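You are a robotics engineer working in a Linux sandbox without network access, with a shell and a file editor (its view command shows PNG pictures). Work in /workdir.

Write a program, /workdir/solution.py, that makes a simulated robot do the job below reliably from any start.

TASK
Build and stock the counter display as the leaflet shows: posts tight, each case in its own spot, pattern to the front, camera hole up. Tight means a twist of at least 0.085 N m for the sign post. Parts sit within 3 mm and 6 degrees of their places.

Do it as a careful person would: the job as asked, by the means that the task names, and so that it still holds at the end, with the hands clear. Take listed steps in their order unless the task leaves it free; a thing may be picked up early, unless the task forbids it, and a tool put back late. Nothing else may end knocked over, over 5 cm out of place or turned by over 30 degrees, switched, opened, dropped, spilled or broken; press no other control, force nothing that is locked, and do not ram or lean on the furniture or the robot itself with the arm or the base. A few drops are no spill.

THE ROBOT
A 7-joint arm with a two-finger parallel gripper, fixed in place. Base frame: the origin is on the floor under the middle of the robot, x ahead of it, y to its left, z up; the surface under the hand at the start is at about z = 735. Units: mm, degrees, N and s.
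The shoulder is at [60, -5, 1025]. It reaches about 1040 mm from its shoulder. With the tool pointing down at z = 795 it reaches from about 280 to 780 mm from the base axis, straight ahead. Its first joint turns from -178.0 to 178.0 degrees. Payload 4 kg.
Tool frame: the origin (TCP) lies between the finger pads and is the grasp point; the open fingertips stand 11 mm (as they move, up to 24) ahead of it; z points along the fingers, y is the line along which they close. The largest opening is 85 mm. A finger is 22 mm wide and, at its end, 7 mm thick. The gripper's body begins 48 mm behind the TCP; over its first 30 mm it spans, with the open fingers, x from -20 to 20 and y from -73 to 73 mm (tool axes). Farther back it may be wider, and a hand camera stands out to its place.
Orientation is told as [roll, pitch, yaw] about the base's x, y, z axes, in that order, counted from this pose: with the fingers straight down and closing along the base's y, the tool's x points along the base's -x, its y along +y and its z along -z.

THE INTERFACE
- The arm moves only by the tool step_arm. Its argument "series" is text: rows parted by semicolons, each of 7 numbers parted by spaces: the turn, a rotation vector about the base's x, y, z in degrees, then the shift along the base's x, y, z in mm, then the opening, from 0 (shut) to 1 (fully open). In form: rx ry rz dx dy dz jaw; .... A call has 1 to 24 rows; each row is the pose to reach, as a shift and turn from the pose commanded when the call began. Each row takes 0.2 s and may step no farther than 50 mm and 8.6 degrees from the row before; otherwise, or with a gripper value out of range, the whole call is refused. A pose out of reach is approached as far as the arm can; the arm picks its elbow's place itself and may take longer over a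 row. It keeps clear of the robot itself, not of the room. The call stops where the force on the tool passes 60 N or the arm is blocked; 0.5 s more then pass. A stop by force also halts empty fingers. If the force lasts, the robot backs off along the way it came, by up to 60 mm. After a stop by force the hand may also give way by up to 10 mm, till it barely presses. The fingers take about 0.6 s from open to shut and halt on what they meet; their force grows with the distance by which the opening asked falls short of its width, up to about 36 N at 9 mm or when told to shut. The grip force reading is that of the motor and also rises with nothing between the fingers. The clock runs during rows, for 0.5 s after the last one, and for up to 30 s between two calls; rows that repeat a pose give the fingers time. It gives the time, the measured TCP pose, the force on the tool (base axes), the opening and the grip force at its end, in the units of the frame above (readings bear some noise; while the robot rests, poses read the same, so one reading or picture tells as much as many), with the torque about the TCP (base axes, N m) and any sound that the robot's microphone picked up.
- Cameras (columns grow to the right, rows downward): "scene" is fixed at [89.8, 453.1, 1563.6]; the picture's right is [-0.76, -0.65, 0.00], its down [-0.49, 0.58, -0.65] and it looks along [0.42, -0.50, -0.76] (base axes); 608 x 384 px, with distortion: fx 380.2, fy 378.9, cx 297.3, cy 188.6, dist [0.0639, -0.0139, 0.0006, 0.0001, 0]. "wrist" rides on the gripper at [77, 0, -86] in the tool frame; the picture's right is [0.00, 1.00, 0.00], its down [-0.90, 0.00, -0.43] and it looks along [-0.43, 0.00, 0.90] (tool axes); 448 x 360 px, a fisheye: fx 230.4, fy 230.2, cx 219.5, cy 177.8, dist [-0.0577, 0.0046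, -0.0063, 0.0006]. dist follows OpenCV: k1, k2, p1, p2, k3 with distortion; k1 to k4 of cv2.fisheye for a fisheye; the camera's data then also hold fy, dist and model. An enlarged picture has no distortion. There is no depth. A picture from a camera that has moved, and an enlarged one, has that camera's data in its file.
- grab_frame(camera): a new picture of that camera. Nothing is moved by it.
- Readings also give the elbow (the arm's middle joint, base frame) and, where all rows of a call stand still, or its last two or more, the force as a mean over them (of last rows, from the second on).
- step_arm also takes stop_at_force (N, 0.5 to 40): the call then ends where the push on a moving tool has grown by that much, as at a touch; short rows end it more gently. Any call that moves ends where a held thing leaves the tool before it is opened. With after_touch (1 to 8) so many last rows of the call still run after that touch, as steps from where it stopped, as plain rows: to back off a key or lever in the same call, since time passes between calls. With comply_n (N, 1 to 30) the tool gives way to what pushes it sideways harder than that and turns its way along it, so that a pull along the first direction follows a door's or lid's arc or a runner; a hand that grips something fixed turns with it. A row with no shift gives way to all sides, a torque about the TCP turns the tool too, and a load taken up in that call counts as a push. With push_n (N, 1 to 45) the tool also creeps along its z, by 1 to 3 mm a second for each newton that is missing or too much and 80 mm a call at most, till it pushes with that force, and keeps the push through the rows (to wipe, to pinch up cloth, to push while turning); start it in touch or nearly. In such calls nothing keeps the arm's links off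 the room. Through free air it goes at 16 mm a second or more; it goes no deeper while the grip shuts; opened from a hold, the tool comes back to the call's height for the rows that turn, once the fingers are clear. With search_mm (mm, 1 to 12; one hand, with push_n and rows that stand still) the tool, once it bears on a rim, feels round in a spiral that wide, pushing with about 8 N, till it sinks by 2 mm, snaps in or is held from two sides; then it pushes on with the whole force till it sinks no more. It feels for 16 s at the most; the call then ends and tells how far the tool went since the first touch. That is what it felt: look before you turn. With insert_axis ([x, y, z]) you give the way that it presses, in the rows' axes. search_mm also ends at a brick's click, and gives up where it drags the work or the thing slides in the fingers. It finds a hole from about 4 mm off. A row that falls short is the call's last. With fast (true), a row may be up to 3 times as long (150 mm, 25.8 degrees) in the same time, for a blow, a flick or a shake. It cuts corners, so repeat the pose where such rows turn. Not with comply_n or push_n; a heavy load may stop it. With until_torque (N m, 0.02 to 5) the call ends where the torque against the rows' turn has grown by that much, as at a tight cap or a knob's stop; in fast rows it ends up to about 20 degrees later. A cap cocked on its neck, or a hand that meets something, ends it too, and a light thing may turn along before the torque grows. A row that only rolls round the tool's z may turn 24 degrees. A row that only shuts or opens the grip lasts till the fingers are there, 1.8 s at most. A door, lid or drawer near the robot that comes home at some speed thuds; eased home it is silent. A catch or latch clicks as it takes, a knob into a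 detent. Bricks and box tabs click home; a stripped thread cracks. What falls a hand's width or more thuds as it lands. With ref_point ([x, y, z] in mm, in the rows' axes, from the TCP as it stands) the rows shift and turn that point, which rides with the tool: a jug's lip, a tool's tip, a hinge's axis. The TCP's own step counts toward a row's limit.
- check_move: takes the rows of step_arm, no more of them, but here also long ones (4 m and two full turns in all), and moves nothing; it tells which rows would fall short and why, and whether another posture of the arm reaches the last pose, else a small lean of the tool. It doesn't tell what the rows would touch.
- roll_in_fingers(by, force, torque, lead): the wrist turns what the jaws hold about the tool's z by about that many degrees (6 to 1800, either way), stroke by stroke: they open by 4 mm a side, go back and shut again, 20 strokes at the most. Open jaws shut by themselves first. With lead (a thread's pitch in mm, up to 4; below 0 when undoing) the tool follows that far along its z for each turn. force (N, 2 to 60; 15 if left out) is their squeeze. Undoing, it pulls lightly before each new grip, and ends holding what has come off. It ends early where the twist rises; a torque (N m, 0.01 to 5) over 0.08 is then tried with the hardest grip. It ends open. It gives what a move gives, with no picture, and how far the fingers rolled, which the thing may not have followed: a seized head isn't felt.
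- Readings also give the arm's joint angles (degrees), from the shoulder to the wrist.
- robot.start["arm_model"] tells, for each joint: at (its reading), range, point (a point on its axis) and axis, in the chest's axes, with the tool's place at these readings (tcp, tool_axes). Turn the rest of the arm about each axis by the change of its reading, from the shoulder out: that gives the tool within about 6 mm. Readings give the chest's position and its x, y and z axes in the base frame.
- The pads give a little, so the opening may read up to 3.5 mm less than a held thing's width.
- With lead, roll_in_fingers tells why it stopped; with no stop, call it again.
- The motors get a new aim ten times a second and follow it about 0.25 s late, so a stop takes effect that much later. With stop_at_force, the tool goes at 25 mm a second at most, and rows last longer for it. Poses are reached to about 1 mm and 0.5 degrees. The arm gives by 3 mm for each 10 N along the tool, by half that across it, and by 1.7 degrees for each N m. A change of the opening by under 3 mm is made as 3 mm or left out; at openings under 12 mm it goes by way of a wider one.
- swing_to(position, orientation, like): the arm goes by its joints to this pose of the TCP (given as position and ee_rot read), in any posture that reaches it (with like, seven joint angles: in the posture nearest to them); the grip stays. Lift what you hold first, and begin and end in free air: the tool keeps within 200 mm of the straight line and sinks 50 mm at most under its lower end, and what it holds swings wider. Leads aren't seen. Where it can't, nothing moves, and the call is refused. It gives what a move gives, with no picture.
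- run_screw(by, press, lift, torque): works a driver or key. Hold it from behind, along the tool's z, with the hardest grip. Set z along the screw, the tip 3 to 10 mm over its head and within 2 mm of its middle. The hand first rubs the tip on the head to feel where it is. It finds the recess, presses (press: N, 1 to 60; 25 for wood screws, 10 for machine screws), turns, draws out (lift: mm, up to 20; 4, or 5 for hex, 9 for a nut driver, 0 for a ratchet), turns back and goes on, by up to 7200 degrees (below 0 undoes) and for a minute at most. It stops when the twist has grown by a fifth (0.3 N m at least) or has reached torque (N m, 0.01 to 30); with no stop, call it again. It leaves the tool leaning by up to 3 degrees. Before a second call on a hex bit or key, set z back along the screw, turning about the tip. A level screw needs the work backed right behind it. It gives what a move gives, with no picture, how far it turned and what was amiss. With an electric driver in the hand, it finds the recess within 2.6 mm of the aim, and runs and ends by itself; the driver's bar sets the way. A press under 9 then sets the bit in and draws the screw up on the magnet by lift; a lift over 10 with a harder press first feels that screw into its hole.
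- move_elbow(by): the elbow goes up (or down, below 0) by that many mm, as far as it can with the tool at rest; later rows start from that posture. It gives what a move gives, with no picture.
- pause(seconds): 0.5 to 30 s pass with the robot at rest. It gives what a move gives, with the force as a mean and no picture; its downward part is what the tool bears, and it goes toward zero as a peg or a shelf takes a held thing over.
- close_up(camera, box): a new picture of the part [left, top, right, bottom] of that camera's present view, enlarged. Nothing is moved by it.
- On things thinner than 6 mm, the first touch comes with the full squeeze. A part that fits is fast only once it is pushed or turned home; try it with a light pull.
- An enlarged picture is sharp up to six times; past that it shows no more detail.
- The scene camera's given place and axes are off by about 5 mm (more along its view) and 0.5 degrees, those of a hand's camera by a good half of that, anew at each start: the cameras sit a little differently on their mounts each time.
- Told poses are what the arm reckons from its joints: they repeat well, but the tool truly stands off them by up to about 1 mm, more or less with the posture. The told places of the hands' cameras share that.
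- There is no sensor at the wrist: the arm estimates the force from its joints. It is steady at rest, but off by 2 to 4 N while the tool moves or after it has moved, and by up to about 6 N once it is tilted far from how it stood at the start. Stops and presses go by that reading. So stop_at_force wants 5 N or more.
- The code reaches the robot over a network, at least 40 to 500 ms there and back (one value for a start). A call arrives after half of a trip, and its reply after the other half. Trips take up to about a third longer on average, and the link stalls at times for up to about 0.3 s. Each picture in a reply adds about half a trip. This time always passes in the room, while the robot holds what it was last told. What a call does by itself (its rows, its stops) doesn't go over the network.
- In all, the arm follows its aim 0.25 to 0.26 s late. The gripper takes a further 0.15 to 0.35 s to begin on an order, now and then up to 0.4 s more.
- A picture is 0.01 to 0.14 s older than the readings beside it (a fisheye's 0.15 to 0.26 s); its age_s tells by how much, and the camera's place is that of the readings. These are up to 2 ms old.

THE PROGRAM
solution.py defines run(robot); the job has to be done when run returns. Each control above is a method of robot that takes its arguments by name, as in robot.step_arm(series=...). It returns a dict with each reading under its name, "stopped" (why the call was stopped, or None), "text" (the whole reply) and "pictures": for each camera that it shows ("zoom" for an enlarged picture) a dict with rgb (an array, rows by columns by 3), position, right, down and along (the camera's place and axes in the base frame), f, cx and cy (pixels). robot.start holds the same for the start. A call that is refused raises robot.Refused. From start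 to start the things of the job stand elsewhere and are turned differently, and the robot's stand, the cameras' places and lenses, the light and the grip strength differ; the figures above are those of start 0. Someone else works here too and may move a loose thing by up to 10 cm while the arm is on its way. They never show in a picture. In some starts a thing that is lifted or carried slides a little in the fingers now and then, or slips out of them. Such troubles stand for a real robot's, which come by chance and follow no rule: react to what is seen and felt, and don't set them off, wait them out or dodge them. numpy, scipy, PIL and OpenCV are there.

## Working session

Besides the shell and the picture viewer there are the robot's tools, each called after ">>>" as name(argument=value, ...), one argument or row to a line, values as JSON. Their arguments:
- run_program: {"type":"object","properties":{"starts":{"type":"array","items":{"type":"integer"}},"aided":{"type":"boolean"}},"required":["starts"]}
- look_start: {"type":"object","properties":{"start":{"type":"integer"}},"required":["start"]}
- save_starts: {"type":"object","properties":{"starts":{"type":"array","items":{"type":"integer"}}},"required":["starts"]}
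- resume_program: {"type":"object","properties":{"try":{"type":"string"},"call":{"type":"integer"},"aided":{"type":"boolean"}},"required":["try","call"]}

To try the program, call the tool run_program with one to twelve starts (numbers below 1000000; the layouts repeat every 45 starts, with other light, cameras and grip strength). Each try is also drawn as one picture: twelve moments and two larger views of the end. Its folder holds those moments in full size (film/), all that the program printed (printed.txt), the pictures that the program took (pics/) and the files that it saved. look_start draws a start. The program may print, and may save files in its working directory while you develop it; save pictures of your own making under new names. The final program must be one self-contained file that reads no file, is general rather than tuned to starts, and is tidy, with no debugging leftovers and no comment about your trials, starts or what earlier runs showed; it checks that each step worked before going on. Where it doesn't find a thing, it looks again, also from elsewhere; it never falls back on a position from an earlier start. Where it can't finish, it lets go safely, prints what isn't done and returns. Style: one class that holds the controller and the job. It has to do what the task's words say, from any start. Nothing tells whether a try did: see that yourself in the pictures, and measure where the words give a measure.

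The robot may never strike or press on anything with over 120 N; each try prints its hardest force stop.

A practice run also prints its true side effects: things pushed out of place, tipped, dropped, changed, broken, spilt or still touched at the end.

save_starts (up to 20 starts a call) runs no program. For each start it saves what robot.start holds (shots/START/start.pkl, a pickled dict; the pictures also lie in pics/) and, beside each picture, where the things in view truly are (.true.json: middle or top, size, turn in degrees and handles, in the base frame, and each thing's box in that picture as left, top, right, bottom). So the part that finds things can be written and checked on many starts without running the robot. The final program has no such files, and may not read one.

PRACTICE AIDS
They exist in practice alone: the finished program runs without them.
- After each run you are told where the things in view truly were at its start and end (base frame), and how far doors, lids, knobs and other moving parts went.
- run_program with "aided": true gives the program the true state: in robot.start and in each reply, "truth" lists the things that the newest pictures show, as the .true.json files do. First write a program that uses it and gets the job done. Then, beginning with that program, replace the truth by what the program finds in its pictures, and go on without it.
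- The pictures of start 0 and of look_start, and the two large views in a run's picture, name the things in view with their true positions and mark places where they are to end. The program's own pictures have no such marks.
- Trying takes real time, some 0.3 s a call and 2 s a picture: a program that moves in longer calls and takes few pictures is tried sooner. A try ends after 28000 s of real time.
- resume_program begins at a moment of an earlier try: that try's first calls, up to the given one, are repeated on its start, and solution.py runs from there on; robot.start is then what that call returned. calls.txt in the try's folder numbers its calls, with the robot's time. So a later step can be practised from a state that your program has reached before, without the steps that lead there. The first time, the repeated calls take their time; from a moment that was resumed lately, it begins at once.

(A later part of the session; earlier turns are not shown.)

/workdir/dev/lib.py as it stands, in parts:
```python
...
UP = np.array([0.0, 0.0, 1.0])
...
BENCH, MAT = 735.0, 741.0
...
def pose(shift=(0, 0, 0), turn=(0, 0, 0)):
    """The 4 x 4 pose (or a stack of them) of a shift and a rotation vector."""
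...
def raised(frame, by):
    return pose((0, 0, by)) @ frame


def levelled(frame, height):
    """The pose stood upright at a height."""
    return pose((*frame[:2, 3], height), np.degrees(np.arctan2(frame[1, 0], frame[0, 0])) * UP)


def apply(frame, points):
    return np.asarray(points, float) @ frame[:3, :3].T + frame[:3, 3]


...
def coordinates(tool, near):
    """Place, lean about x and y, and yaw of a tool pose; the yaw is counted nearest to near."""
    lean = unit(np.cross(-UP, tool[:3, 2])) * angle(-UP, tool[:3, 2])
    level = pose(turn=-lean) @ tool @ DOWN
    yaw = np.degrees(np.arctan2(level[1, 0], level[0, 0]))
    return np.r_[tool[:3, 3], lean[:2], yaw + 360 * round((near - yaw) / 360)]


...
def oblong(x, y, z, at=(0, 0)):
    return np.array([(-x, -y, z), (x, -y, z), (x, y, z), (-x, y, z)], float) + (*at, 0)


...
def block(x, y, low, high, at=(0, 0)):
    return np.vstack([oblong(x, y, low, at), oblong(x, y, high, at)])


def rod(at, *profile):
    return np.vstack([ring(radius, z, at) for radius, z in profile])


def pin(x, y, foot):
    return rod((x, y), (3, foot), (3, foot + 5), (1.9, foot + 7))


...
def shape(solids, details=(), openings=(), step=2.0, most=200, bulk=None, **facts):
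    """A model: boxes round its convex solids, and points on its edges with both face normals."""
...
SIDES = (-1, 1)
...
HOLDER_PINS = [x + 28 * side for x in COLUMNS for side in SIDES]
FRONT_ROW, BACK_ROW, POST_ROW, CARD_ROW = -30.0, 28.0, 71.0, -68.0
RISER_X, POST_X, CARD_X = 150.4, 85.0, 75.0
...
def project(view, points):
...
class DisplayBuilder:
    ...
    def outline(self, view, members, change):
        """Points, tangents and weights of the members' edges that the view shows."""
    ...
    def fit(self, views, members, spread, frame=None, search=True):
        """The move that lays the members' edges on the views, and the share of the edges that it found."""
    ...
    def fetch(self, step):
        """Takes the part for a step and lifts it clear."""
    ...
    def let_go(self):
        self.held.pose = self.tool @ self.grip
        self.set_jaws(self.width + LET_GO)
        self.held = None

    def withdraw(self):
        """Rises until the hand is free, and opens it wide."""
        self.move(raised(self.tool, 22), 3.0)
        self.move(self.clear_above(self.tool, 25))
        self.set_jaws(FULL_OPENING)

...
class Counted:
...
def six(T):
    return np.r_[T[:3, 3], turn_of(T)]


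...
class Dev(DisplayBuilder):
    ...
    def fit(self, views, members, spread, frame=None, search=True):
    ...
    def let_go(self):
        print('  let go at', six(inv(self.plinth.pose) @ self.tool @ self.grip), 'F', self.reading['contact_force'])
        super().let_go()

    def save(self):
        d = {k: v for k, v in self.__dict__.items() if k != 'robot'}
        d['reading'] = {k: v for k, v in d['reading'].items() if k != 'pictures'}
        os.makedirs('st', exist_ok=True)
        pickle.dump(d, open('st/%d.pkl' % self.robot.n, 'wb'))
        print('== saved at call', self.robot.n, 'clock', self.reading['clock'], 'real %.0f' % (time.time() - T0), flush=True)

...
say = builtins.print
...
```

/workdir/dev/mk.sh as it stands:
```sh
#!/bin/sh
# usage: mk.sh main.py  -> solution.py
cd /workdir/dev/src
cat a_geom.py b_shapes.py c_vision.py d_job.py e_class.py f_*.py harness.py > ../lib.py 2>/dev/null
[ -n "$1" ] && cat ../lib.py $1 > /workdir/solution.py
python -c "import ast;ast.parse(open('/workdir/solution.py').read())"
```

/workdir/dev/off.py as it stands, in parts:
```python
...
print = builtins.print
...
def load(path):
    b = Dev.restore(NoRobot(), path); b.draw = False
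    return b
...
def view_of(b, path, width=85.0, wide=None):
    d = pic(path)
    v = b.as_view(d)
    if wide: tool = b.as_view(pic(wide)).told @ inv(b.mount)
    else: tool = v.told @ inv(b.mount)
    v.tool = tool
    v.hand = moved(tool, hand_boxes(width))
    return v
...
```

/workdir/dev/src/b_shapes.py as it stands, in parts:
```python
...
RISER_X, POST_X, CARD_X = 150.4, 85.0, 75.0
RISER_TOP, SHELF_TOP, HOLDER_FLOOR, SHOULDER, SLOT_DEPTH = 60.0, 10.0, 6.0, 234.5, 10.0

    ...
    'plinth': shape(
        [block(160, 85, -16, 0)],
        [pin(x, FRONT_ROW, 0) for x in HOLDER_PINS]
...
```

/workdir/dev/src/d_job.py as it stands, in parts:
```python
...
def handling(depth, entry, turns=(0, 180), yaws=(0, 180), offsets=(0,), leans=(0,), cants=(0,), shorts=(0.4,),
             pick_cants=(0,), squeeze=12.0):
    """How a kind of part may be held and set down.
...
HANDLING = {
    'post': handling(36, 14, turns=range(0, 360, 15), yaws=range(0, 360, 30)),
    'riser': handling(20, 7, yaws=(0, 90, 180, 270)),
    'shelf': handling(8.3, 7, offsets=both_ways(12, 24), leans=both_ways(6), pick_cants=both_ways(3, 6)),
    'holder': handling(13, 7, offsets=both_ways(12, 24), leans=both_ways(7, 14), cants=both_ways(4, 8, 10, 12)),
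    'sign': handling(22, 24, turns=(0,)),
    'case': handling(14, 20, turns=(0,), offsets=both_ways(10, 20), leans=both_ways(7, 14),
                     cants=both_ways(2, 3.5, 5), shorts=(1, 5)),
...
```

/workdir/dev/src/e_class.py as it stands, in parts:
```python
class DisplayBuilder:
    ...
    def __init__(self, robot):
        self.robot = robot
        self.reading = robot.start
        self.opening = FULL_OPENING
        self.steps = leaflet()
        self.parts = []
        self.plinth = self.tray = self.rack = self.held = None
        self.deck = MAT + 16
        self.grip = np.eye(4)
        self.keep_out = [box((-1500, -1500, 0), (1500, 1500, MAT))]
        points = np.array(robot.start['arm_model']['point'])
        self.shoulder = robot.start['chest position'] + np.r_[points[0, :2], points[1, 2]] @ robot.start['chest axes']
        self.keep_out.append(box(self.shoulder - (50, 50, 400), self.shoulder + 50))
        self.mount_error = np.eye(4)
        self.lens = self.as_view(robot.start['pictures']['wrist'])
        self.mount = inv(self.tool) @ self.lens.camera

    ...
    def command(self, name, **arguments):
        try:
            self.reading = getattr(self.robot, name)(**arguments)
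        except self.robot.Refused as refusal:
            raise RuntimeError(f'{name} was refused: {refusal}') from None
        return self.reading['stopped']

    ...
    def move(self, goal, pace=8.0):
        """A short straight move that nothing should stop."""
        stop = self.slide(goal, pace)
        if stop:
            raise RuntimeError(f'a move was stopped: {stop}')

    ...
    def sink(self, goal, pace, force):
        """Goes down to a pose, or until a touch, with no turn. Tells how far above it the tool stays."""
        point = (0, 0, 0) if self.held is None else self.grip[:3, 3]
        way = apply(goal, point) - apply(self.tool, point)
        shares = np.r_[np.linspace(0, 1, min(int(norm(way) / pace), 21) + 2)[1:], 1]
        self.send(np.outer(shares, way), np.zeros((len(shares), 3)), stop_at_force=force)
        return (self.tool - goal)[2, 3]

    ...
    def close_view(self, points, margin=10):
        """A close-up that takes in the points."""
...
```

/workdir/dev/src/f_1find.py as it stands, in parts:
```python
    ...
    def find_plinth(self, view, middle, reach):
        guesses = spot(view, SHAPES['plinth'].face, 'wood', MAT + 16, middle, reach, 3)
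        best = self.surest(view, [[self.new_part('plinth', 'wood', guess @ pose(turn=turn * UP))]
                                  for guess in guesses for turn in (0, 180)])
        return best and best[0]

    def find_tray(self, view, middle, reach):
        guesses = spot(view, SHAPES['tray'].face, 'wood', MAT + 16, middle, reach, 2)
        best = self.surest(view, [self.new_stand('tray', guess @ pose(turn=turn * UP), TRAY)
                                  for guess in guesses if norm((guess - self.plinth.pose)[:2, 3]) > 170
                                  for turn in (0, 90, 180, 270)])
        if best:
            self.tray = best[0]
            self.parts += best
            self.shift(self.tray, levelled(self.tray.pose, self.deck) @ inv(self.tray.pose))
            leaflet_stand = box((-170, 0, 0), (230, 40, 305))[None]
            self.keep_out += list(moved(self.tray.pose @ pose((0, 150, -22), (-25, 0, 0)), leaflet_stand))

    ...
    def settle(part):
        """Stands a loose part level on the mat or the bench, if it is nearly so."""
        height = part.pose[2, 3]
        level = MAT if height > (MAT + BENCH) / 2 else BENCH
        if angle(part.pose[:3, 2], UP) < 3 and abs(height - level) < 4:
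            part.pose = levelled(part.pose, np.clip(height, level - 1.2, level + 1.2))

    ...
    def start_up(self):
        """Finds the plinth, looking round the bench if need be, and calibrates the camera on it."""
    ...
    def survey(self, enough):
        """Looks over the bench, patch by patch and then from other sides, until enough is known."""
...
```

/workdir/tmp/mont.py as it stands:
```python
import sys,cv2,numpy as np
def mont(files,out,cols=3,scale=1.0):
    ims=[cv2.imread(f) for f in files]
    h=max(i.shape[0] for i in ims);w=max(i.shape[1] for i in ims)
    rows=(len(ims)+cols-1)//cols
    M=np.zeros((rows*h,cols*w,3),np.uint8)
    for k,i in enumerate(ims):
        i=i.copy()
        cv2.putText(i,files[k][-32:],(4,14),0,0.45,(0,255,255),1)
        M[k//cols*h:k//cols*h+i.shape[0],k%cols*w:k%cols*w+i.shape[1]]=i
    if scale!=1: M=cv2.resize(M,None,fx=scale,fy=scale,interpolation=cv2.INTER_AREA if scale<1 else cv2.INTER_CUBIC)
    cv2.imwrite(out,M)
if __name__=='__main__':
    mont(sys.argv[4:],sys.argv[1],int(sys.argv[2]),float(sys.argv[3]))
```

View /workdir/tmp/m.png

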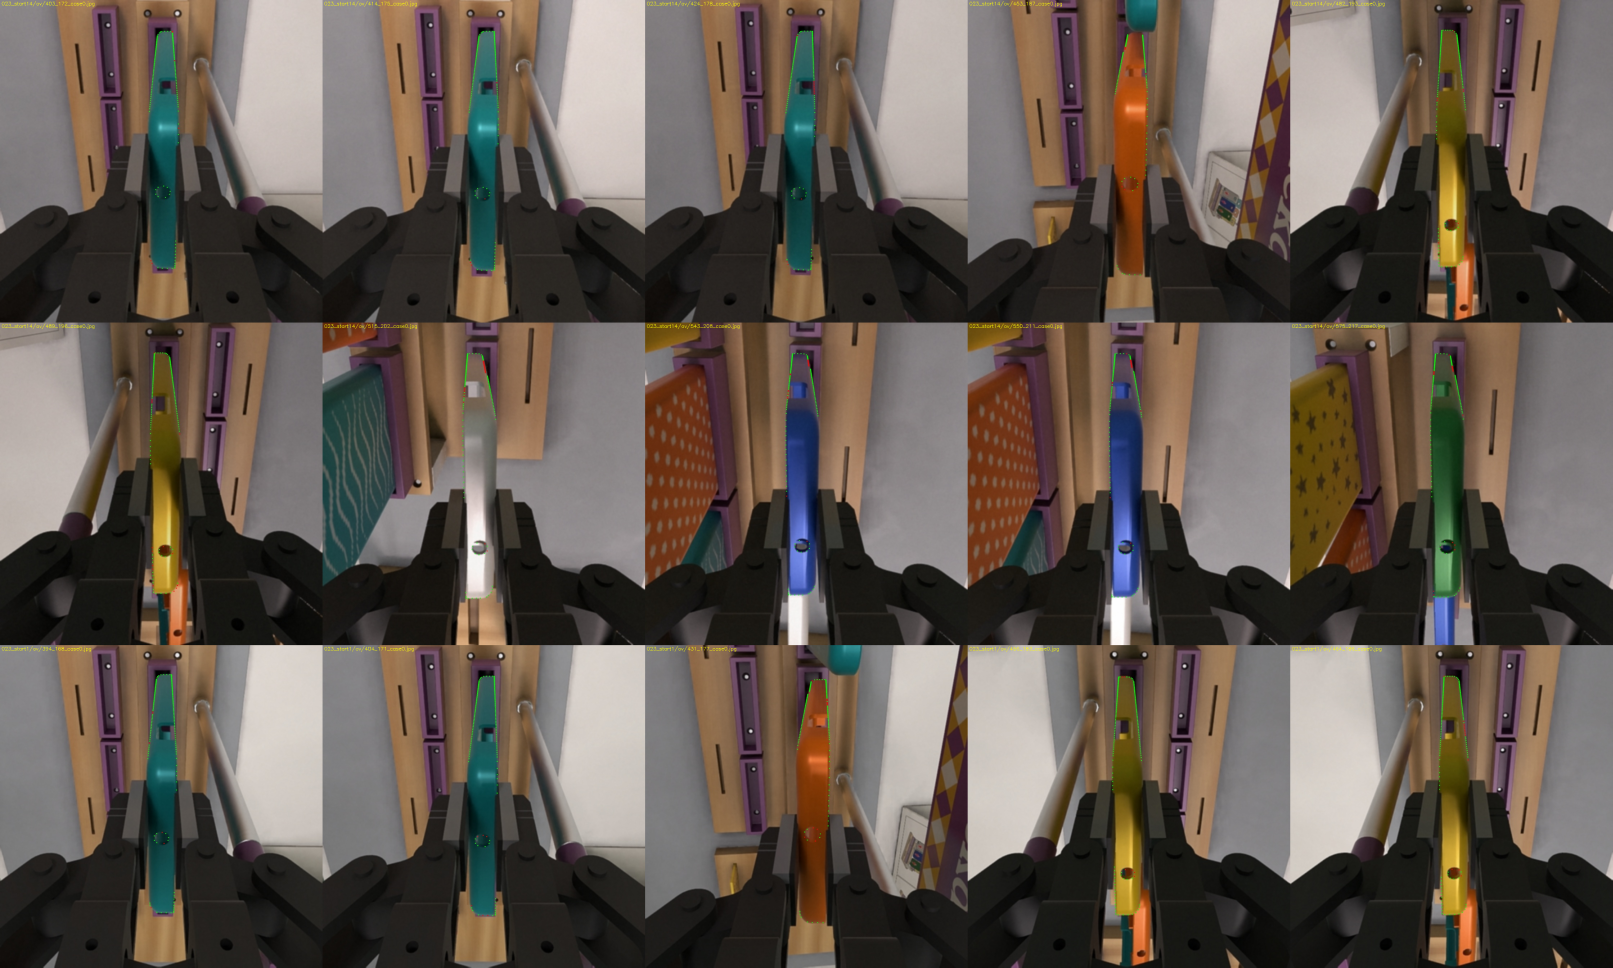

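```bash
cd /workdir/dev; cat off.py; sed -n 1,60p p2.py; ls ../runs/023_start1/pics | sed -n '1,12p'; ls ../runs/023_start1/pics | wc -l; cat ../runs/023_start1/printed.txt | tail -5; df -h /workdir | tail -1
```

```text
import sys, json, glob, pickle, os
sys.path.insert(0, '/workdir/dev')
import lib
from lib import *
import builtins
print = builtins.print
lib.print = builtins.print
class NoRobot:
    n = 0
def load(path):
    b = Dev.restore(NoRobot(), path); b.draw = False
    return b
def pic(path):
    d = json.load(open(path.replace('.png', '.json')))
    d['rgb'] = cv2.imread(path)[:, :, ::-1]
    return d
def view_of(b, path, width=85.0, wide=None):
    d = pic(path)
    v = b.as_view(d)
    if wide: tool = b.as_view(pic(wide)).told @ inv(b.mount)
    else: tool = v.told @ inv(b.mount)
    v.tool = tool
    v.hand = moved(tool, hand_boxes(width))
    return v
def draw(b, v, members, change=np.eye(4), scale=2):
    im = cv2.resize(np.clip(v.image, 0, 255).astype(np.uint8)[:, :, ::-1], None, fx=scale, fy=scale, interpolation=cv2.INTER_CUBIC)
    P, T, _ = b.outline(v, members, change)
    off, _, trust, gates = nearest_edges(v, P, T, 0.5)
    for u, ok in zip(project(v, P), (trust > 0) & (np.abs(off) < 0.8 * gates)):
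        cv2.circle(im, tuple(int(round(((a + .5) * scale - .5) * 16)) for a in u), 14, (0, 255, 0) if ok else (0, 0, 255), -1, cv2.LINE_AA, 4)
    return im
from off import *
b = load(glob.glob('/workdir/runs/015_start0/st/*.pkl')[0])
shots = pickle.load(open('/workdir/runs/015_start0/shots.pkl','rb'))
for vs in shots.values():
    for v in vs: v.maps = {}
kinds = {}
for p in b.parts: kinds.setdefault(p.kind, []).append(p)
parts = dict(posttop=kinds['post'][1], postfoot=kinds['post'][1], card=kinds['card'][0], sign=kinds['sign'][0], riser=kinds['riser'][0], holder=kinds['holder'][0],
  case=[c for c in kinds['case'] if c.colour == 'orange'][0], case2=[c for c in kinds['case'] if c.colour == 'blue'][0])
if __name__ == '__main__':
    rows=[]
    for name in sys.argv[1:]:
        p = parts[name]; vs = shots[name]
        ch, sh = b.fit(vs, [p], (3,3,3,2,2,2 if p.kind!='post' else .01))
        print(name, sh, six(ch@p.pose))
        ims=[draw(b, v, [p], ch, 1) for v in vs]
        ims += [ims[0]*0]*(4-len(ims))
        rows.append(np.hstack(ims))
    cv2.imwrite('../tmp/a.png', np.vstack(rows))
000_scene.json
000_scene.png
000_wrist.json
000_wrist.png
004_wrist.json
004_wrist.png
008_zoom.json
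008_zoom.png
012_zoom.json
012_zoom.png
018_zoom.json
018_zoom.png
316
still holding at step 17
not done: [15, 17]
/dev/vda        252G  2.1G   80G   3% /
```

```bash
cd /workdir/dev; cat > p7.py <<'EOF'
from off import *
def plinth(t):
    return shape([block(160, 85, -t, 0)],
        [pin(x, FRONT_ROW, 0) for x in HOLDER_PINS] + [pin(RISER_X * i, BACK_ROW + 13 * j, 0) for i, j in product(SIDES, SIDES)]
        + [rod((POST_X * i, POST_ROW), (3, 0), (3, 13), (2.3, 14)) for i in SIDES],
        [oblong(30.7, 2, 0, (CARD_X * i, CARD_ROW)) for i in SIDES], step=3.0, face=(160, 85, 0))
for run in ('023_start1','023_start14'):
    st = sorted(glob.glob(f'../runs/{run}/st/*.pkl'), key=lambda f:int(os.path.basename(f)[:-4]))[0]
    zooms = sorted(glob.glob(f'../runs/{run}/pics/*_zoom.png'))[:5]
    for t in (14,16,18,19):
        b = load(st); b.parts=[b.plinth]; b.plinth.shape = plinth(t)
        for it in range(2):
            sights=[]; shs=[]
            for z in zooms:
                v = view_of(b, z, wide=None); v.hand = v.hand + np.array([[0,0,0]]*3+[[0,0,1000]]+[[0,0,0]])
                change, share = b.fit([v],[b.plinth],(5,5,5,1.5,1.5,1.5), search=it==0); shs.append(share)
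                pts = b.outline(v,[b.plinth],change)[0][::6]
                sights.append((v, apply(inv(change@b.plinth.pose),pts), project(v,pts)))
            def misses(x):
                for v,_,_ in sights: v.camera = v.told@pose(x[:3],x[3:6])
                place = b.plinth.pose@pose(x[6:9],x[9:])
                return np.concatenate([(project(v,apply(place,p))-u).ravel() for v,p,u in sights]+[x/(5,5,5,.5,.5,.5,9,9,9,2,2,2)])
            r = least_squares(misses,np.zeros(12))
        print(run,t,np.array(shs),'mount',r.x[:6],'plinth',six(b.plinth.pose@pose(r.x[6:9],r.x[9:])),'rms %.2f'%np.sqrt(np.mean(r.fun**2)))
EOF
./mk.sh; python p7.py; grep -h mount ../runs/023_start1/log.txt ../runs/023_start14/log.txt
```

```text
   [0] fit#89 plinth 0.97 d=[-0.05  0.04  0.03  0.13 -0.16  0.05] -> [370.72 378.13 758.23   0.06  -0.2  -45.45]
   [0] fit#90 plinth 0.97 d=[ 0.09  0.02 -0.01 -0.04  0.06 -0.02] -> [370.79 378.02 758.19  -0.01   0.07 -45.53]
   [0] fit#91 plinth 0.95 d=[ 0.02 -0.03  0.06  0.16 -0.11 -0.05] -> [370.71 378.03 758.26   0.1   -0.17 -45.55]
   [0] fit#92 plinth 0.96 d=[-0.32  0.06  0.1   0.19 -0.15  0.06] -> [370.54 378.33 758.3    0.12  -0.22 -45.45]
   [0] fit#93 plinth 0.97 d=[-0.17  0.02 -0.09  0.1  -0.14  0.08] -> [370.61 378.21 758.11   0.04  -0.17 -45.43]
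   [0] fit#94 plinth 0.97 d=[-0.05  0.04  0.03  0.13 -0.16  0.05] -> [370.72 378.13 758.23   0.06  -0.21 -45.45]
   [0] fit#95 plinth 0.97 d=[ 0.09  0.02 -0.01 -0.04  0.06 -0.02] -> [370.8  378.02 758.18  -0.01   0.07 -45.53]
   [0] fit#96 plinth 0.95 d=[ 0.02 -0.03  0.06  0.15 -0.11 -0.05] -> [370.71 378.03 758.26   0.1   -0.17 -45.55]
   [0] fit#97 plinth 0.97 d=[-0.27  0.06  0.09  0.17 -0.13  0.06] -> [370.57 378.3  758.29   0.11  -0.19 -45.45]
   [0] fit#98 plinth 0.97 d=[-0.16  0.02 -0.09  0.11 -0.14  0.08] -> [370.62 378.2  758.11   0.05  -0.17 -45.43]
023_start1 14 [0.97 0.97 0.95 0.97 0.97] mount [ 0.97 -0.27 -6.33 -0.04  0.11  0.04] plinth [370.73 378.07 758.24   0.07  -0.08 -45.5 ] rms 0.10
   [0] fit#89 plinth 0.98 d=[ 0.03  0.04  0.04  0.14 -0.11  0.04] -> [370.77 378.07 758.24   0.09  -0.16 -45.47]
   [0] fit#90 plinth 0.97 d=[ 0.04 -0.01 -0.01  0.01  0.04 -0.02] -> [370.74 378.03 758.19   0.03   0.03 -45.53]
   [0] fit#91 plinth 0.96 d=[ 0.01 -0.05  0.04  0.18 -0.11 -0.06] -> [370.69 378.02 758.24   0.12  -0.18 -45.56]
   [0] fit#92 plinth 0.96 d=[-0.23  0.05  0.07  0.16 -0.1   0.05] -> [370.6  378.27 758.27   0.11  -0.15 -45.46]
   [0] fit#93 plinth 0.98 d=[-0.11  0.01 -0.05  0.16 -0.1   0.06] -> [370.64 378.15 758.15   0.11  -0.16 -45.44]
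   [0] fit#94 plinth 0.98 d=[ 0.03  0.04  0.04  0.14 -0.11  0.04] -> [370.77 378.08 758.23   0.09  -0.16 -45.47]
   [0] fit#95 plinth 0.97 d=[ 0.04 -0.01 -0.01  0.01  0.04 -0.02] -> [370.74 378.03 758.19   0.02   0.03 -45.52]
   [0] fit#96 plinth 0.96 d=[ 0.01 -0.05  0.04  0.18 -0.11 -0.06] -> [370.69 378.02 758.24   0.12  -0.18 -45.56]
   [0] fit#97 plinth 0.96 d=[-0.23  0.06  0.07  0.15 -0.1   0.05] -> [370.6  378.27 758.26   0.11  -0.15 -45.46]
   [0] fit#98 plinth 0.98 d=[-0.12  0.01 -0.05  0.15 -0.1   0.06] -> [370.64 378.16 758.14   0.1   -0.15 -45.44]
023_start1 16 [0.98 0.97 0.96 0.96 0.98] mount [ 1.   -0.29 -6.33 -0.05  0.1   0.04] plinth [370.72 378.07 758.23   0.1   -0.08 -45.5 ] rms 0.10
   [0] fit#89 plinth 0.97 d=[-0.02  0.06  0.04  0.1  -0.15  0.05] -> [370.75 378.13 758.23   0.04  -0.18 -45.46]
   [0] fit#90 plinth 0.97 d=[ 0.08  0.04 -0.01 -0.07  0.05 -0.03] -> [370.8  378.04 758.19  -0.05   0.07 -45.53]
   [0] fit#91 plinth 0.96 d=[ 0.02 -0.03  0.06  0.14 -0.11 -0.05] -> [370.71 378.03 758.26   0.09  -0.16 -45.56]
   [0] fit#92 plinth 0.97 d=[-0.32  0.08  0.11  0.15 -0.14  0.06] -> [370.55 378.35 758.3    0.09  -0.2  -45.45]
   [0] fit#93 plinth 0.98 d=[-0.14  0.03 -0.09  0.1  -0.12  0.08] -> [370.64 378.19 758.11   0.04  -0.15 -45.43]
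   [0] fit#94 plinth 0.98 d=[-0.02  0.06  0.03  0.1  -0.15  0.05] -> [370.75 378.13 758.23   0.03  -0.18 -45.46]
   [0] fit#95 plinth 0.97 d=[ 0.08  0.04 -0.01 -0.07  0.05 -0.03] -> [370.8  378.04 758.19  -0.05   0.07 -45.53]
   [0] fit#96 plinth 0.96 d=[ 0.02 -0.03  0.06  0.14 -0.11 -0.05] -> [370.71 378.04 758.26   0.09  -0.16 -45.55]
   [0] fit#97 plinth 0.98 d=[-0.31  0.08  0.11  0.15 -0.14  0.06] -> [370.56 378.35 758.3    0.08  -0.19 -45.45]
   [0] fit#98 plinth 0.98 d=[-0.14  0.03 -0.09  0.1  -0.12  0.08] -> [370.64 378.19 758.11   0.04  -0.15 -45.43]
023_start1 18 [0.98 0.97 0.96 0.98 0.98] mount [ 0.99 -0.26 -6.38 -0.05  0.11  0.05] plinth [370.74 378.08 758.29   0.05  -0.07 -45.51] rms 0.11
   [0] fit#89 plinth 0.98 d=[ 0.03  0.04  0.04  0.14 -0.11  0.04] -> [370.77 378.07 758.24   0.09  -0.16 -45.47]
   [0] fit#90 plinth 0.97 d=[ 0.04 -0.01 -0.01  0.01  0.04 -0.02] -> [370.74 378.03 758.19   0.03   0.03 -45.53]
   [0] fit#91 plinth 0.96 d=[ 0.01 -0.05  0.04  0.18 -0.11 -0.06] -> [370.69 378.02 758.24   0.12  -0.18 -45.56]
   [0] fit#92 plinth 0.96 d=[-0.23  0.05  0.07  0.16 -0.1   0.05] -> [370.6  378.27 758.27   0.11  -0.15 -45.46]
   [0] fit#93 plinth 0.98 d=[-0.11  0.01 -0.05  0.16 -0.1   0.06] -> [370.64 378.15 758.15   0.11  -0.16 -45.44]
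   [0] fit#94 plinth 0.98 d=[ 0.03  0.04  0.04  0.14 -0.11  0.04] -> [370.77 378.08 758.23   0.09  -0.16 -45.47]
   [0] fit#95 plinth 0.97 d=[ 0.04 -0.01 -0.01  0.01  0.04 -0.02] -> [370.74 378.03 758.19   0.02   0.03 -45.52]
   [0] fit#96 plinth 0.96 d=[ 0.01 -0.05  0.04  0.18 -0.11 -0.06] -> [370.69 378.02 758.24   0.12  -0.18 -45.56]
   [0] fit#97 plinth 0.96 d=[-0.23  0.06  0.07  0.15 -0.1   0.05] -> [370.6  378.27 758.26   0.11  -0.15 -45.46]
   [0] fit#98 plinth 0.98 d=[-0.12  0.01 -0.05  0.15 -0.1   0.06] -> [370.64 378.16 758.14   0.1   -0.15 -45.44]
023_start1 19 [0.98 0.97 0.96 0.96 0.98] mount [ 1.   -0.29 -6.33 -0.05  0.1   0.04] plinth [370.72 378.07 758.23   0.1   -0.08 -45.5 ] rms 0.10
   [0] fit#84 plinth 0.96 d=[-0.17 -0.1  -0.25 -0.01  0.06  0.02] -> [477.69 280.23 757.2    0.02   0.06 -44.97]
   [0] fit#85 plinth 0.93 d=[-0.    0.01  0.04 -0.21  0.11 -0.02] -> [477.88 280.19 757.49  -0.16   0.18 -45.01]
   [0] fit#86 plinth 0.93 d=[ 0.03  0.07  0.27 -0.12  0.12 -0.  ] -> [477.95 280.22 757.72  -0.06   0.16 -44.99]
   [0] fit#87 plinth 0.97 d=[-0.05  0.08  0.32  0.19  0.12  0.01] -> [477.91 280.28 757.76   0.23   0.04 -44.98]
   [0] fit#88 plinth 0.97 d=[-0.04  0.01 -0.65 -0.01  0.09  0.07] -> [477.86 280.22 756.8    0.02   0.09 -44.93]
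   [0] fit#89 plinth 0.95 d=[-0.16 -0.1  -0.25 -0.01  0.07  0.02] -> [477.69 280.23 757.2    0.02   0.07 -44.97]
   [0] fit#90 plinth 0.93 d=[-0.    0.01  0.04 -0.21  0.11 -0.02] -> [477.88 280.19 757.49  -0.16   0.19 -45.01]
   [0] fit#91 plinth 0.93 d=[ 0.03  0.07  0.27 -0.12  0.12 -0.  ] -> [477.95 280.22 757.72  -0.06   0.16 -44.99]
   [0] fit#92 plinth 0.97 d=[-0.05  0.09  0.32  0.19  0.12  0.01] -> [477.91 280.28 757.76   0.23   0.03 -44.98]
   [0] fit#93 plinth 0.97 d=[-0.04  0.01 -0.65 -0.01  0.09  0.07] -> [477.86 280.22 756.8    0.03   0.09 -44.93]
023_start14 14 [0.95 0.93 0.93 0.97 0.97] mount [-0.12  2.48 -3.85  0.21  0.04  0.01] plinth [477.87 280.2  757.47  -0.02   0.13 -44.99] rms 0.10
   [0] fit#84 plinth 0.95 d=[-0.06 -0.1  -0.25 -0.01  0.13  0.01] -> [477.77 280.16 757.2    0.04   0.13 -44.98]
   [0] fit#85 plinth 0.93 d=[ 0.    0.    0.02 -0.21  0.11 -0.01] -> [477.89 280.18 757.47  -0.15   0.19 -45.01]
   [0] fit#86 plinth 0.95 d=[ 0.03  0.04  0.26 -0.07  0.12 -0.01] -> [477.93 280.19 757.71  -0.02   0.15 -45.  ]
   [0] fit#87 plinth 0.97 d=[-0.04  0.08  0.3   0.2   0.11  0.01] -> [477.91 280.27 757.75   0.23   0.03 -44.98]
   [0] fit#88 plinth 0.96 d=[-0.04  0.02 -0.63 -0.    0.08  0.06] -> [477.87 280.22 756.82   0.03   0.08 -44.93]
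   [0] fit#89 plinth 0.95 d=[-0.06 -0.1  -0.25 -0.01  0.14  0.01] -> [477.77 280.15 757.2    0.05   0.13 -44.98]
   [0] fit#90 plinth 0.93 d=[ 0.    0.    0.02 -0.2   0.11 -0.01] -> [477.89 280.18 757.46  -0.15   0.18 -45.01]
   [0] fit#91 plinth 0.95 d=[ 0.03  0.04  0.26 -0.07  0.12 -0.01] -> [477.93 280.19 757.71  -0.02   0.15 -45.  ]
   [0] fit#92 plinth 0.97 d=[-0.04  0.08  0.3   0.2   0.12  0.01] -> [477.91 280.27 757.75   0.23   0.03 -44.98]
   [0] fit#93 plinth 0.96 d=[-0.02  0.01 -0.62  0.    0.09  0.06] -> [477.87 280.21 756.83   0.04   0.09 -44.93]
023_start14 16 [0.95 0.93 0.95 0.97 0.96] mount [-0.04  2.48 -3.87  0.21  0.03 -0.  ] plinth [477.88 280.18 757.47  -0.     0.14 -44.99] rms 0.09
   [0] fit#84 plinth 0.97 d=[-0.18 -0.08 -0.26 -0.05  0.06  0.02] -> [477.7  280.25 757.19  -0.02   0.08 -44.97]
   [0] fit#85 plinth 0.93 d=[ 0.    0.04  0.05 -0.26  0.1  -0.02] -> [477.91 280.21 757.5   -0.21   0.2  -45.01]
   [0] fit#86 plinth 0.93 d=[ 0.01  0.08  0.26 -0.13  0.11 -0.  ] -> [477.94 280.23 757.71  -0.07   0.16 -44.99]
   [0] fit#87 plinth 0.96 d=[-0.02  0.09  0.31  0.17  0.13  0.01] -> [477.93 280.27 757.76   0.21   0.06 -44.98]
   [0] fit#88 plinth 0.97 d=[-0.09  0.03 -0.67 -0.05  0.07  0.07] -> [477.84 280.27 756.78  -0.01   0.09 -44.92]
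   [0] fit#89 plinth 0.97 d=[-0.17 -0.08 -0.26 -0.05  0.06  0.02] -> [477.7  280.25 757.19  -0.02   0.08 -44.97]
   [0] fit#90 plinth 0.93 d=[ 0.    0.04  0.05 -0.26  0.1  -0.02] -> [477.91 280.21 757.49  -0.21   0.2  -45.01]
   [0] fit#91 plinth 0.94 d=[ 0.01  0.07  0.26 -0.12  0.11 -0.  ] -> [477.94 280.23 757.71  -0.07   0.15 -44.99]
   [0] fit#92 plinth 0.96 d=[-0.02  0.1   0.31  0.16  0.13  0.01] -> [477.94 280.27 757.76   0.21   0.06 -44.98]
   [0] fit#93 plinth 0.97 d=[-0.09  0.03 -0.67 -0.05  0.07  0.07] -> [477.84 280.27 756.78  -0.01   0.09 -44.92]
023_start14 18 [0.97 0.93 0.94 0.96 0.97] mount [-0.1   2.46 -3.77  0.21  0.04  0.01] plinth [477.88 280.22 757.38  -0.05   0.14 -44.99] rms 0.10
   [0] fit#84 plinth 0.95 d=[-0.06 -0.1  -0.25 -0.01  0.13  0.01] -> [477.77 280.16 757.2    0.04   0.13 -44.98]
   [0] fit#85 plinth 0.93 d=[ 0.    0.    0.02 -0.21  0.11 -0.01] -> [477.89 280.18 757.47  -0.15   0.19 -45.01]
   [0] fit#86 plinth 0.95 d=[ 0.03  0.04  0.26 -0.07  0.12 -0.01] -> [477.93 280.19 757.71  -0.02   0.15 -45.  ]
   [0] fit#87 plinth 0.97 d=[-0.04  0.08  0.3   0.2   0.11  0.01] -> [477.91 280.27 757.75   0.23   0.03 -44.98]
   [0] fit#88 plinth 0.96 d=[-0.04  0.02 -0.63 -0.    0.08  0.06] -> [477.87 280.22 756.82   0.03   0.08 -44.93]
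   [0] fit#89 plinth 0.95 d=[-0.06 -0.1  -0.25 -0.01  0.14  0.01] -> [477.77 280.15 757.2    0.05   0.13 -44.98]
   [0] fit#90 plinth 0.93 d=[ 0.    0.    0.02 -0.2   0.11 -0.01] -> [477.89 280.18 757.46  -0.15   0.18 -45.01]
   [0] fit#91 plinth 0.95 d=[ 0.03  0.04  0.26 -0.07  0.12 -0.01] -> [477.93 280.19 757.71  -0.02   0.15 -45.  ]
   [0] fit#92 plinth 0.97 d=[-0.04  0.08  0.3   0.2   0.12  0.01] -> [477.91 280.27 757.75   0.23   0.03 -44.98]
   [0] fit#93 plinth 0.96 d=[-0.02  0.01 -0.62  0.    0.09  0.06] -> [477.87 280.21 756.83   0.04   0.09 -44.93]
023_start14 19 [0.95 0.93 0.95 0.97 0.96] mount [-0.04  2.48 -3.87  0.21  0.03 -0.  ] plinth [477.88 280.18 757.47  -0.     0.14 -44.99] rms 0.09
mount [ 1.   -0.3  -6.3  -0.05  0.11  0.04] plinth [370.72 378.07 758.2    0.     0.   -45.5 ]
mount [-0.04  2.48 -3.85  0.21  0.03 -0.  ] plinth [477.88 280.18 757.45   0.     0.   -44.99]
```

```bash
cd /workdir/dev/src; python - <<'EOF'
import re
p='b_shapes.py'; s=open(p).read()
s=s.replace("= 60.0, 10.0, 6.0, 234.5, 10.0","= 60.0, 10.0, 8.0, 235.0, 10.0")
s=s.replace("[block(160, 85, -16, 0)]","[block(160, 85, -18, 0)]")
open(p,'w').write(s)
p='d_job.py'; s=open(p).read()
s=s.replace("handling(14, 20, turns=(0,)","handling(14, 18, turns=(0,)")
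open(p,'w').write(s)
p='e_class.py'; s=open(p).read()
s=s.replace("self.deck = MAT + 16","self.deck = MAT + 18")
open(p,'w').write(s)
p='f_1find.py'; s=open(p).read()
s=s.replace("SHAPES['plinth'].face, 'wood', MAT + 16","SHAPES['plinth'].face, 'wood', self.deck").replace("SHAPES['tray'].face, 'wood', MAT + 16","SHAPES['tray'].face, 'wood', self.deck - 2")
s=s.replace("levelled(self.tray.pose, self.deck)","levelled(self.tray.pose, self.deck - 2)").replace("level - 1.2, level + 1.2","level - 1.8, level + 1.2")
open(p,'w').write(s)
EOF
cat > main_x.py <<'EOF'
def run(robot):
    b = Dev(Counted(robot)); b.draw = False
    b.start_up(); b.survey(b.complete); b.save(); b.draw = True
    cases = [p for p in b.parts if p.kind == 'case']
    for part, (depth, offset, lean) in zip(cases, [(14, 0, 0), (28, 0, 0), (22, 33, 0), (22, -33, 0), (14, 28, 0), (20, 10, 0)]):
        HANDLING['case'] = handling(depth, 18, turns=(0,), offsets=(offset,), leans=(lean,), cants=(0,), shorts=(1,))
        step = [s for s in b.steps if s.colour == part.colour and s.kind == 'case'][0]; step.on = []
        b.fetch(step); home = raised(b.tool, -30); t0 = b.reading['clock']; out = []
        for k in range(5):
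            if k == 1: b.command('pause', seconds=20)
            if k == 2: b.move(raised(b.tool, 150), 18); b.move(raised(b.tool, -150), 18)
            if k == 3: b.move(b.tool @ pose(turn=(5, 0, 0))); b.move(b.tool @ pose(turn=(-10, 0, 0)));  b.move(b.tool @ pose(turn=(5, 0, 0)))
            if k == 4: b.command('pause', seconds=20)
            part.pose = b.tool @ b.grip
            v = b.close_view(apply(part.pose, part.shape.corners))
            ch, sh = b.fit([v], [part], (1.2, 0.5, 3, 2.5, 2, 0.5), frame=b.tool @ pose(15 * UP))
            b.grip = inv(b.tool) @ ch @ part.pose
            out.append('%ds %.2f %s' % (b.reading['clock'] - t0, sh, coordinates(inv(b.grip), 0)[2:5].round(1)))
        say(part.colour, depth, offset, 'w', b.reading['grip_width'], b.reading['grip_force'], *out)
        b.move(raised(home, 20), 3); b.sink(raised(home, 1), 2, 6); b.let_go(); part.carrier = b.rack; b.withdraw()
EOF
../mk.sh main_x.py
```

```text
(no output)
```

>>> run_program(
  starts=[1],
)

```text
start 1: the program crashed; ended at 579 s after 203 calls; force stops 1, the hardest at 60 N; side effects: show orange on the floor; show white on the floor; show blue is still touched; picture: runs/024_start1/film.png
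truly, at the start (base frame, mm): display plinth middle [371.0, 379.0, 756.0], turned -45.0 degrees; white riser middle [510.0, 52.0, 774.0], turned -52.0 degrees; white riser middle [397.0, 69.0, 774.0], turned 0.0 degrees; display shelf middle [260.0, 270.0, 749.0], turned -45.0 degrees; header sign middle [627.0, 133.0, 782.0], turned 45.0 degrees; yellow price card middle [493.0, 162.0, 770.0], turned -45.0 degrees; red offer card middle [529.0, 197.0, 770.0], turned -45.0 degrees; purple case holder middle [90.0, 425.0, 754.0], turned 125.0 degrees; teal wave phone case middle [92.0, 630.0, 822.0], turned -45.0 degrees; purple case holder middle [117.0, 465.0, 754.0], turned -45.0 degrees; orange dotted phone case middle [-15.0, 525.0, 822.0], turned -45.0 degrees; purple case holder middle [153.0, 501.0, 754.0], turned -45.0 degrees; yellow star phone case middle [128.0, 665.0, 822.0], turned -45.0 degrees; purple case holder middle [188.0, 536.0, 754.0], turned -45.0 degrees; white heart phone case middle [21.0, 560.0, 822.0], turned -45.0 degrees; purple case holder middle [224.0, 571.0, 754.0], turned -45.0 degrees
truly, at the end (base frame, mm): display plinth middle [371.0, 379.0, 756.0], turned -45.0 degrees; white riser middle [510.0, 52.0, 774.0], turned -52.0 degrees; white riser middle [397.0, 69.0, 774.0], turned 0.0 degrees; display shelf middle [260.0, 270.0, 749.0], turned -45.0 degrees; header sign middle [627.0, 133.0, 782.0], turned 45.0 degrees; yellow price card middle [493.0, 162.0, 770.0], turned -45.0 degrees; red offer card middle [529.0, 197.0, 770.0], turned -45.0 degrees; purple case holder middle [91.0, 425.0, 754.0], turned 125.0 degrees; teal wave phone case middle [93.0, 630.0, 822.0], turned -46.0 degrees; purple case holder middle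 [117.0, 466.0, 754.0], turned -45.0 degrees; purple case holder middle [153.0, 501.0, 754.0], turned -45.0 degrees; yellow star phone case middle [92.0, 675.0, 836.0], turned -38.0 degrees; purple case holder middle [188.0, 536.0, 754.0], turned -45.0 degrees; purple case holder middle [224.0, 571.0, 754.0], turned -45.0 degrees; blue flower phone case middle [171.0, 710.0, 840.0], turned -46.0 degrees; purple case holder middle [290.0, 638.0, 754.0], turned -102.0 degrees
orange 14 0 w 11.2 33.1 0s 0.89 [157.2  -1.3  -0.2] 21s 0.83 [156.9  -2.1  -0.2] 27s 0.86 [157.2  -2.1  -0.2] 32s 0.86 [157.1  -2.4  -0.2] 53s 0.93 [157.1  -2.8  -0.3]
white 28 0 w 10.8 32.7 0s 0.93 [143.9  -1.8  -0. ] 21s 0.96 [143.9  -2.3  -0.1] 27s 0.96 [144.3  -2.5  -0.1] 32s 0.95 [144.3  -2.6  -0. ] 53s 0.91 [144.7  -2.9  -0.1]
green 22 33 w 11.5 33.3 0s 0.70 [150.2  -0.4   3.4] 21s 0.73 [150.1  -0.5   3.4] 27s 0.77 [150.1  -0.6   3.5] 32s 0.73 [150.4  -1.    3.6] 53s 0.73 [150.5  -0.9   3.6]
teal 22 -33 w 11.5 32.5 0s 0.95 [151.7  -0.9  -0. ] 21s 0.93 [151.5  -1.2  -0.1] 27s 0.95 [151.2  -1.5   0.1] 32s 0.95 [151.4  -1.1   0.6] 53s 0.96 [151.1  -1.    0.3]
yellow 14 28 w 10.3 29.6 0s 0.93 [160.2  -0.1   0.3] 21s 0.95 [159.8  -0.6   0.5] 26s 0.83 [159.3  -1.    4.2] 31s 0.83 [161.   -1.7   2.5] 52s 0.80 [162.8  -2.5   2.9]
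Traceback (most recent call last):
  File "solution.py", line 1292, in run
    if k == 2: b.move(raised(b.tool, 150), 18); b.move(raised(b.tool, -150), 18)
                                                ~~~~~~^^^^^^^^^^^^^^^^^^^^^^^^^^
  File "solution.py", line 567, in move
    raise RuntimeError(f'a move was stopped: {stop}')
RuntimeError: a move was stopped: stopped in row 7: the force on the tool passed its limit at 60 N (the readings are from after the stop); the commanded pose is now the measured one
```

```bash
cd /workdir/runs/024_start1; grep -E "fit#.* case|take case" log.txt | sed -n '/22 33/!p' | awk '/take/{c++} c==3||c==4' | cut -c1-120 | head -16; cd ov; L=$(ls *case0.jpg | sed -n '14p;18p;20p;24p'); python /workdir/tmp/mont.py /workdir/tmp/m.png 4 0.45 $L
```

```text
  take case green hold [ 33.   -0.  151.5   0.   -0.  180. ] cost 2.6 tool [ 82.08 573.14 898.8   -0.19   0.14 134.53] j
   [104] fit#113 case 0.70 d=[ 0.45 -0.06 -1.32  0.41  3.36  0.59] -> [ 64.74 590.91 776.71  -1.35  -2.96 -46.27]
   [106] fit#114 case 0.73 d=[-0.13 -0.02 -0.05  0.09  0.07  0.3 ] -> [ 65.03 591.13 776.72  -1.3   -3.06 -46.56]
   [109] fit#115 case 0.77 d=[-0.43  0.03 -0.02  0.12  0.11  0.16] -> [ 65.07 591.27 776.79  -1.34  -3.18 -46.72]
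   [113] fit#116 case 0.73 d=[-0.4   0.1   0.37  0.33  0.04 -0.11] -> [ 65.14 591.2  776.81  -1.13  -3.3  -46.42]
   [115] fit#117 case 0.73 d=[ 0.03 -0.11  0.1  -0.05  0.    0.29] -> [ 65.25 591.35 776.61  -1.18  -3.28 -46.71]
   [124] fit#122 case 0.94 d=[ 0.21  0.13  0.2   0.15  0.05 -0.28] -> [ 91.51 630.08 747.     0.76  -0.32 -45.61]
  take case teal hold [-33.    0.  151.5   0.   -0.  180. ] cost 20.1 tool [ 66.92 652.17 898.49   0.57  -0.57 134.39] j
   [133] fit#123 case 0.95 d=[ 0.52 -0.02  0.18  0.86 -0.03 -0.8 ] -> [ 93.38 631.33 777.46   1.48  -0.6  -44.9 ]
   [135] fit#124 case 0.93 d=[ 0.09 -0.09 -0.16  0.38 -0.12 -0.31] -> [ 94.08 632.31 777.39   1.89  -0.64 -44.59]
   [138] fit#125 case 0.95 d=[ 0.25  0.04 -0.29  0.27  0.26 -0.07] -> [ 94.89 631.34 766.13   2.36  -1.02 -44.61]
   [142] fit#126 case 0.95 d=[ 0.03  0.24  0.15 -0.38  0.45  0.24] -> [ 94.45 630.31 765.88   1.9   -1.1  -44.65]
   [144] fit#127 case 0.96 d=[ 0.5  -0.06 -0.31 -0.13 -0.26 -0.05] -> [ 95.09 631.01 766.05   2.07  -0.89 -44.61]
   [153] fit#131 case 0.84 d=[ 0.84  3.92 -0.04  2.86  0.21 -0.21] -> [130.21 667.46 747.37   3.4   -1.24 -45.52]
   [157] fit#144 case 0.89 d=[-0.26  0.26  0.7   0.16  0.05  0.09] -> [130.18 667.8  748.08   3.57  -1.26 -45.43]
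```

View /workdir/tmp/m.png

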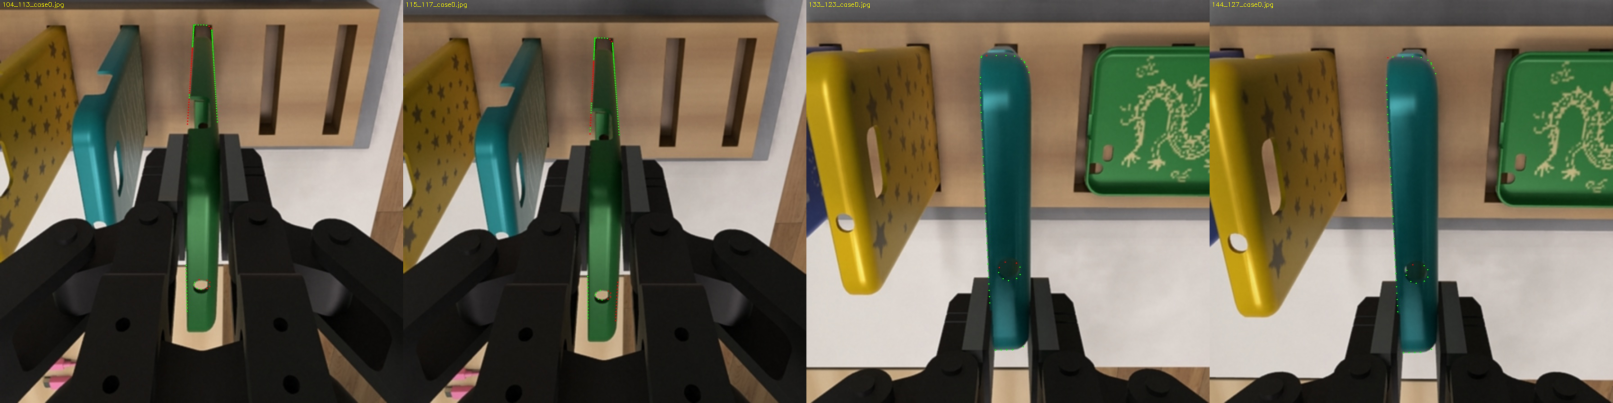

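```bash
cd /workdir/runs/024_start1; python - <<'EOF'
import cv2,numpy as np
a=cv2.imread('ov/115_117_case0.jpg')[20:420,360:540]
b=cv2.resize(cv2.imread('pics/115_zoom.png'),None,fx=2,fy=2,interpolation=cv2.INTER_CUBIC)[20:420,360:540]
b=np.clip((b/255.)**0.55*255,0,255).astype(np.uint8)
c=cv2.imread('../023_start1/pics/503_zoom.png')[60:270,170:448]
c=cv2.resize(c,None,fx=800/210/1.2,fy=800/210/1.2,interpolation=cv2.INTER_CUBIC)
o=np.zeros((800,720+c.shape[1],3),np.uint8)
o[:,:720]=cv2.resize(np.hstack([a,b]),None,fx=2,fy=2,interpolation=cv2.INTER_CUBIC); o[:c.shape[0],720:]=c
cv2.imwrite('/workdir/tmp/m.png',cv2.resize(o,None,fx=.8,fy=.8,interpolation=cv2.INTER_AREA))
EOF
```

```text
[ WARN:0@0.007] global loadsave.cpp:275 findDecoder imread_('pics/115_zoom.png'): can't open/read file: check file path/integrity
Traceback (most recent call last):
  File "<stdin>", line 3, in <module>
cv2.error: OpenCV(4.12.0) /io/opencv/modules/imgproc/src/resize.cpp:4208: error: (-215:Assertion failed) !ssize.empty() in function 'resize'
```

View /workdir/tmp/m.png

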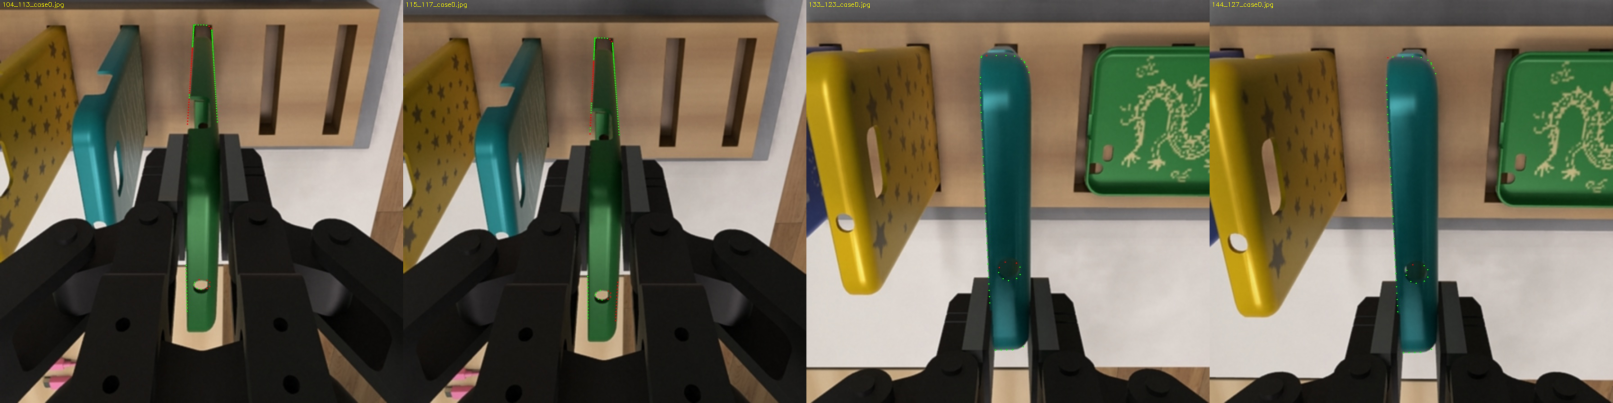

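```bash
cd /workdir/runs/024_start1; ls pics | grep png | tr '\n' ' ' | cut -c1-900; echo; sed -n '113,117p' calls.txt | cut -c1-120; grep -n "close_up" ../023_start1/calls.txt | sed -n '78,84p' | cut -c1-100;  ls ../023_start1/pics | grep png | awk -F_ '$1>470 && $1<520' | tr '\n' ' '
```

```text
000_scene.png 000_wrist.png 004_wrist.png 008_zoom.png 012_zoom.png 018_zoom.png 021_zoom.png 023_zoom.png 028_wrist.png 029_zoom.png 032_wrist.png 033_zoom.png 036_wrist.png 037_zoom.png 040_zoom.png 043_wrist.png 044_zoom.png 058_zoom.png 061_zoom.png 065_zoom.png 069_zoom.png 072_zoom.png 081_wrist.png 082_zoom.png 093_zoom.png 096_zoom.png 099_zoom.png 104_zoom.png 107_zoom.png 118_wrist.png 119_zoom.png 129_zoom.png 132_zoom.png 135_zoom.png 139_zoom.png 142_zoom.png 150_wrist.png 151_zoom.png 161_zoom.png 164_zoom.png 167_zoom.png 171_zoom.png 174_zoom.png 182_wrist.png 183_zoom.png 187_wrist.png 188_zoom.png 196_zoom.png 199_zoom.png 202_zoom.png 206_zoom.png 209_zoom.png 219_wrist.png 220_zoom.png 233_zoom.png 236_zoom.png 

113 306.8 s close_up
114 327.6 s pause
115 327.8 s close_up
116 329.9 s step_arm
117 331.4 s step_arm
552:552 1384.2 s close_up
558:558 1399.3 s close_up
560:560 1402.8 s close_up
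562:562 1406.2 s close_up
564:564 1409.3 s close_up
567:567 1414.4 s close_up
569:569 1417.9 s close_up
473_zoom.png 474_wrist.png 484_zoom.png 487_wrist.png 488_zoom.png 499_zoom.png 500_wrist.png 508_zoom.png 509_wrist.png 517_zoom.png 
```

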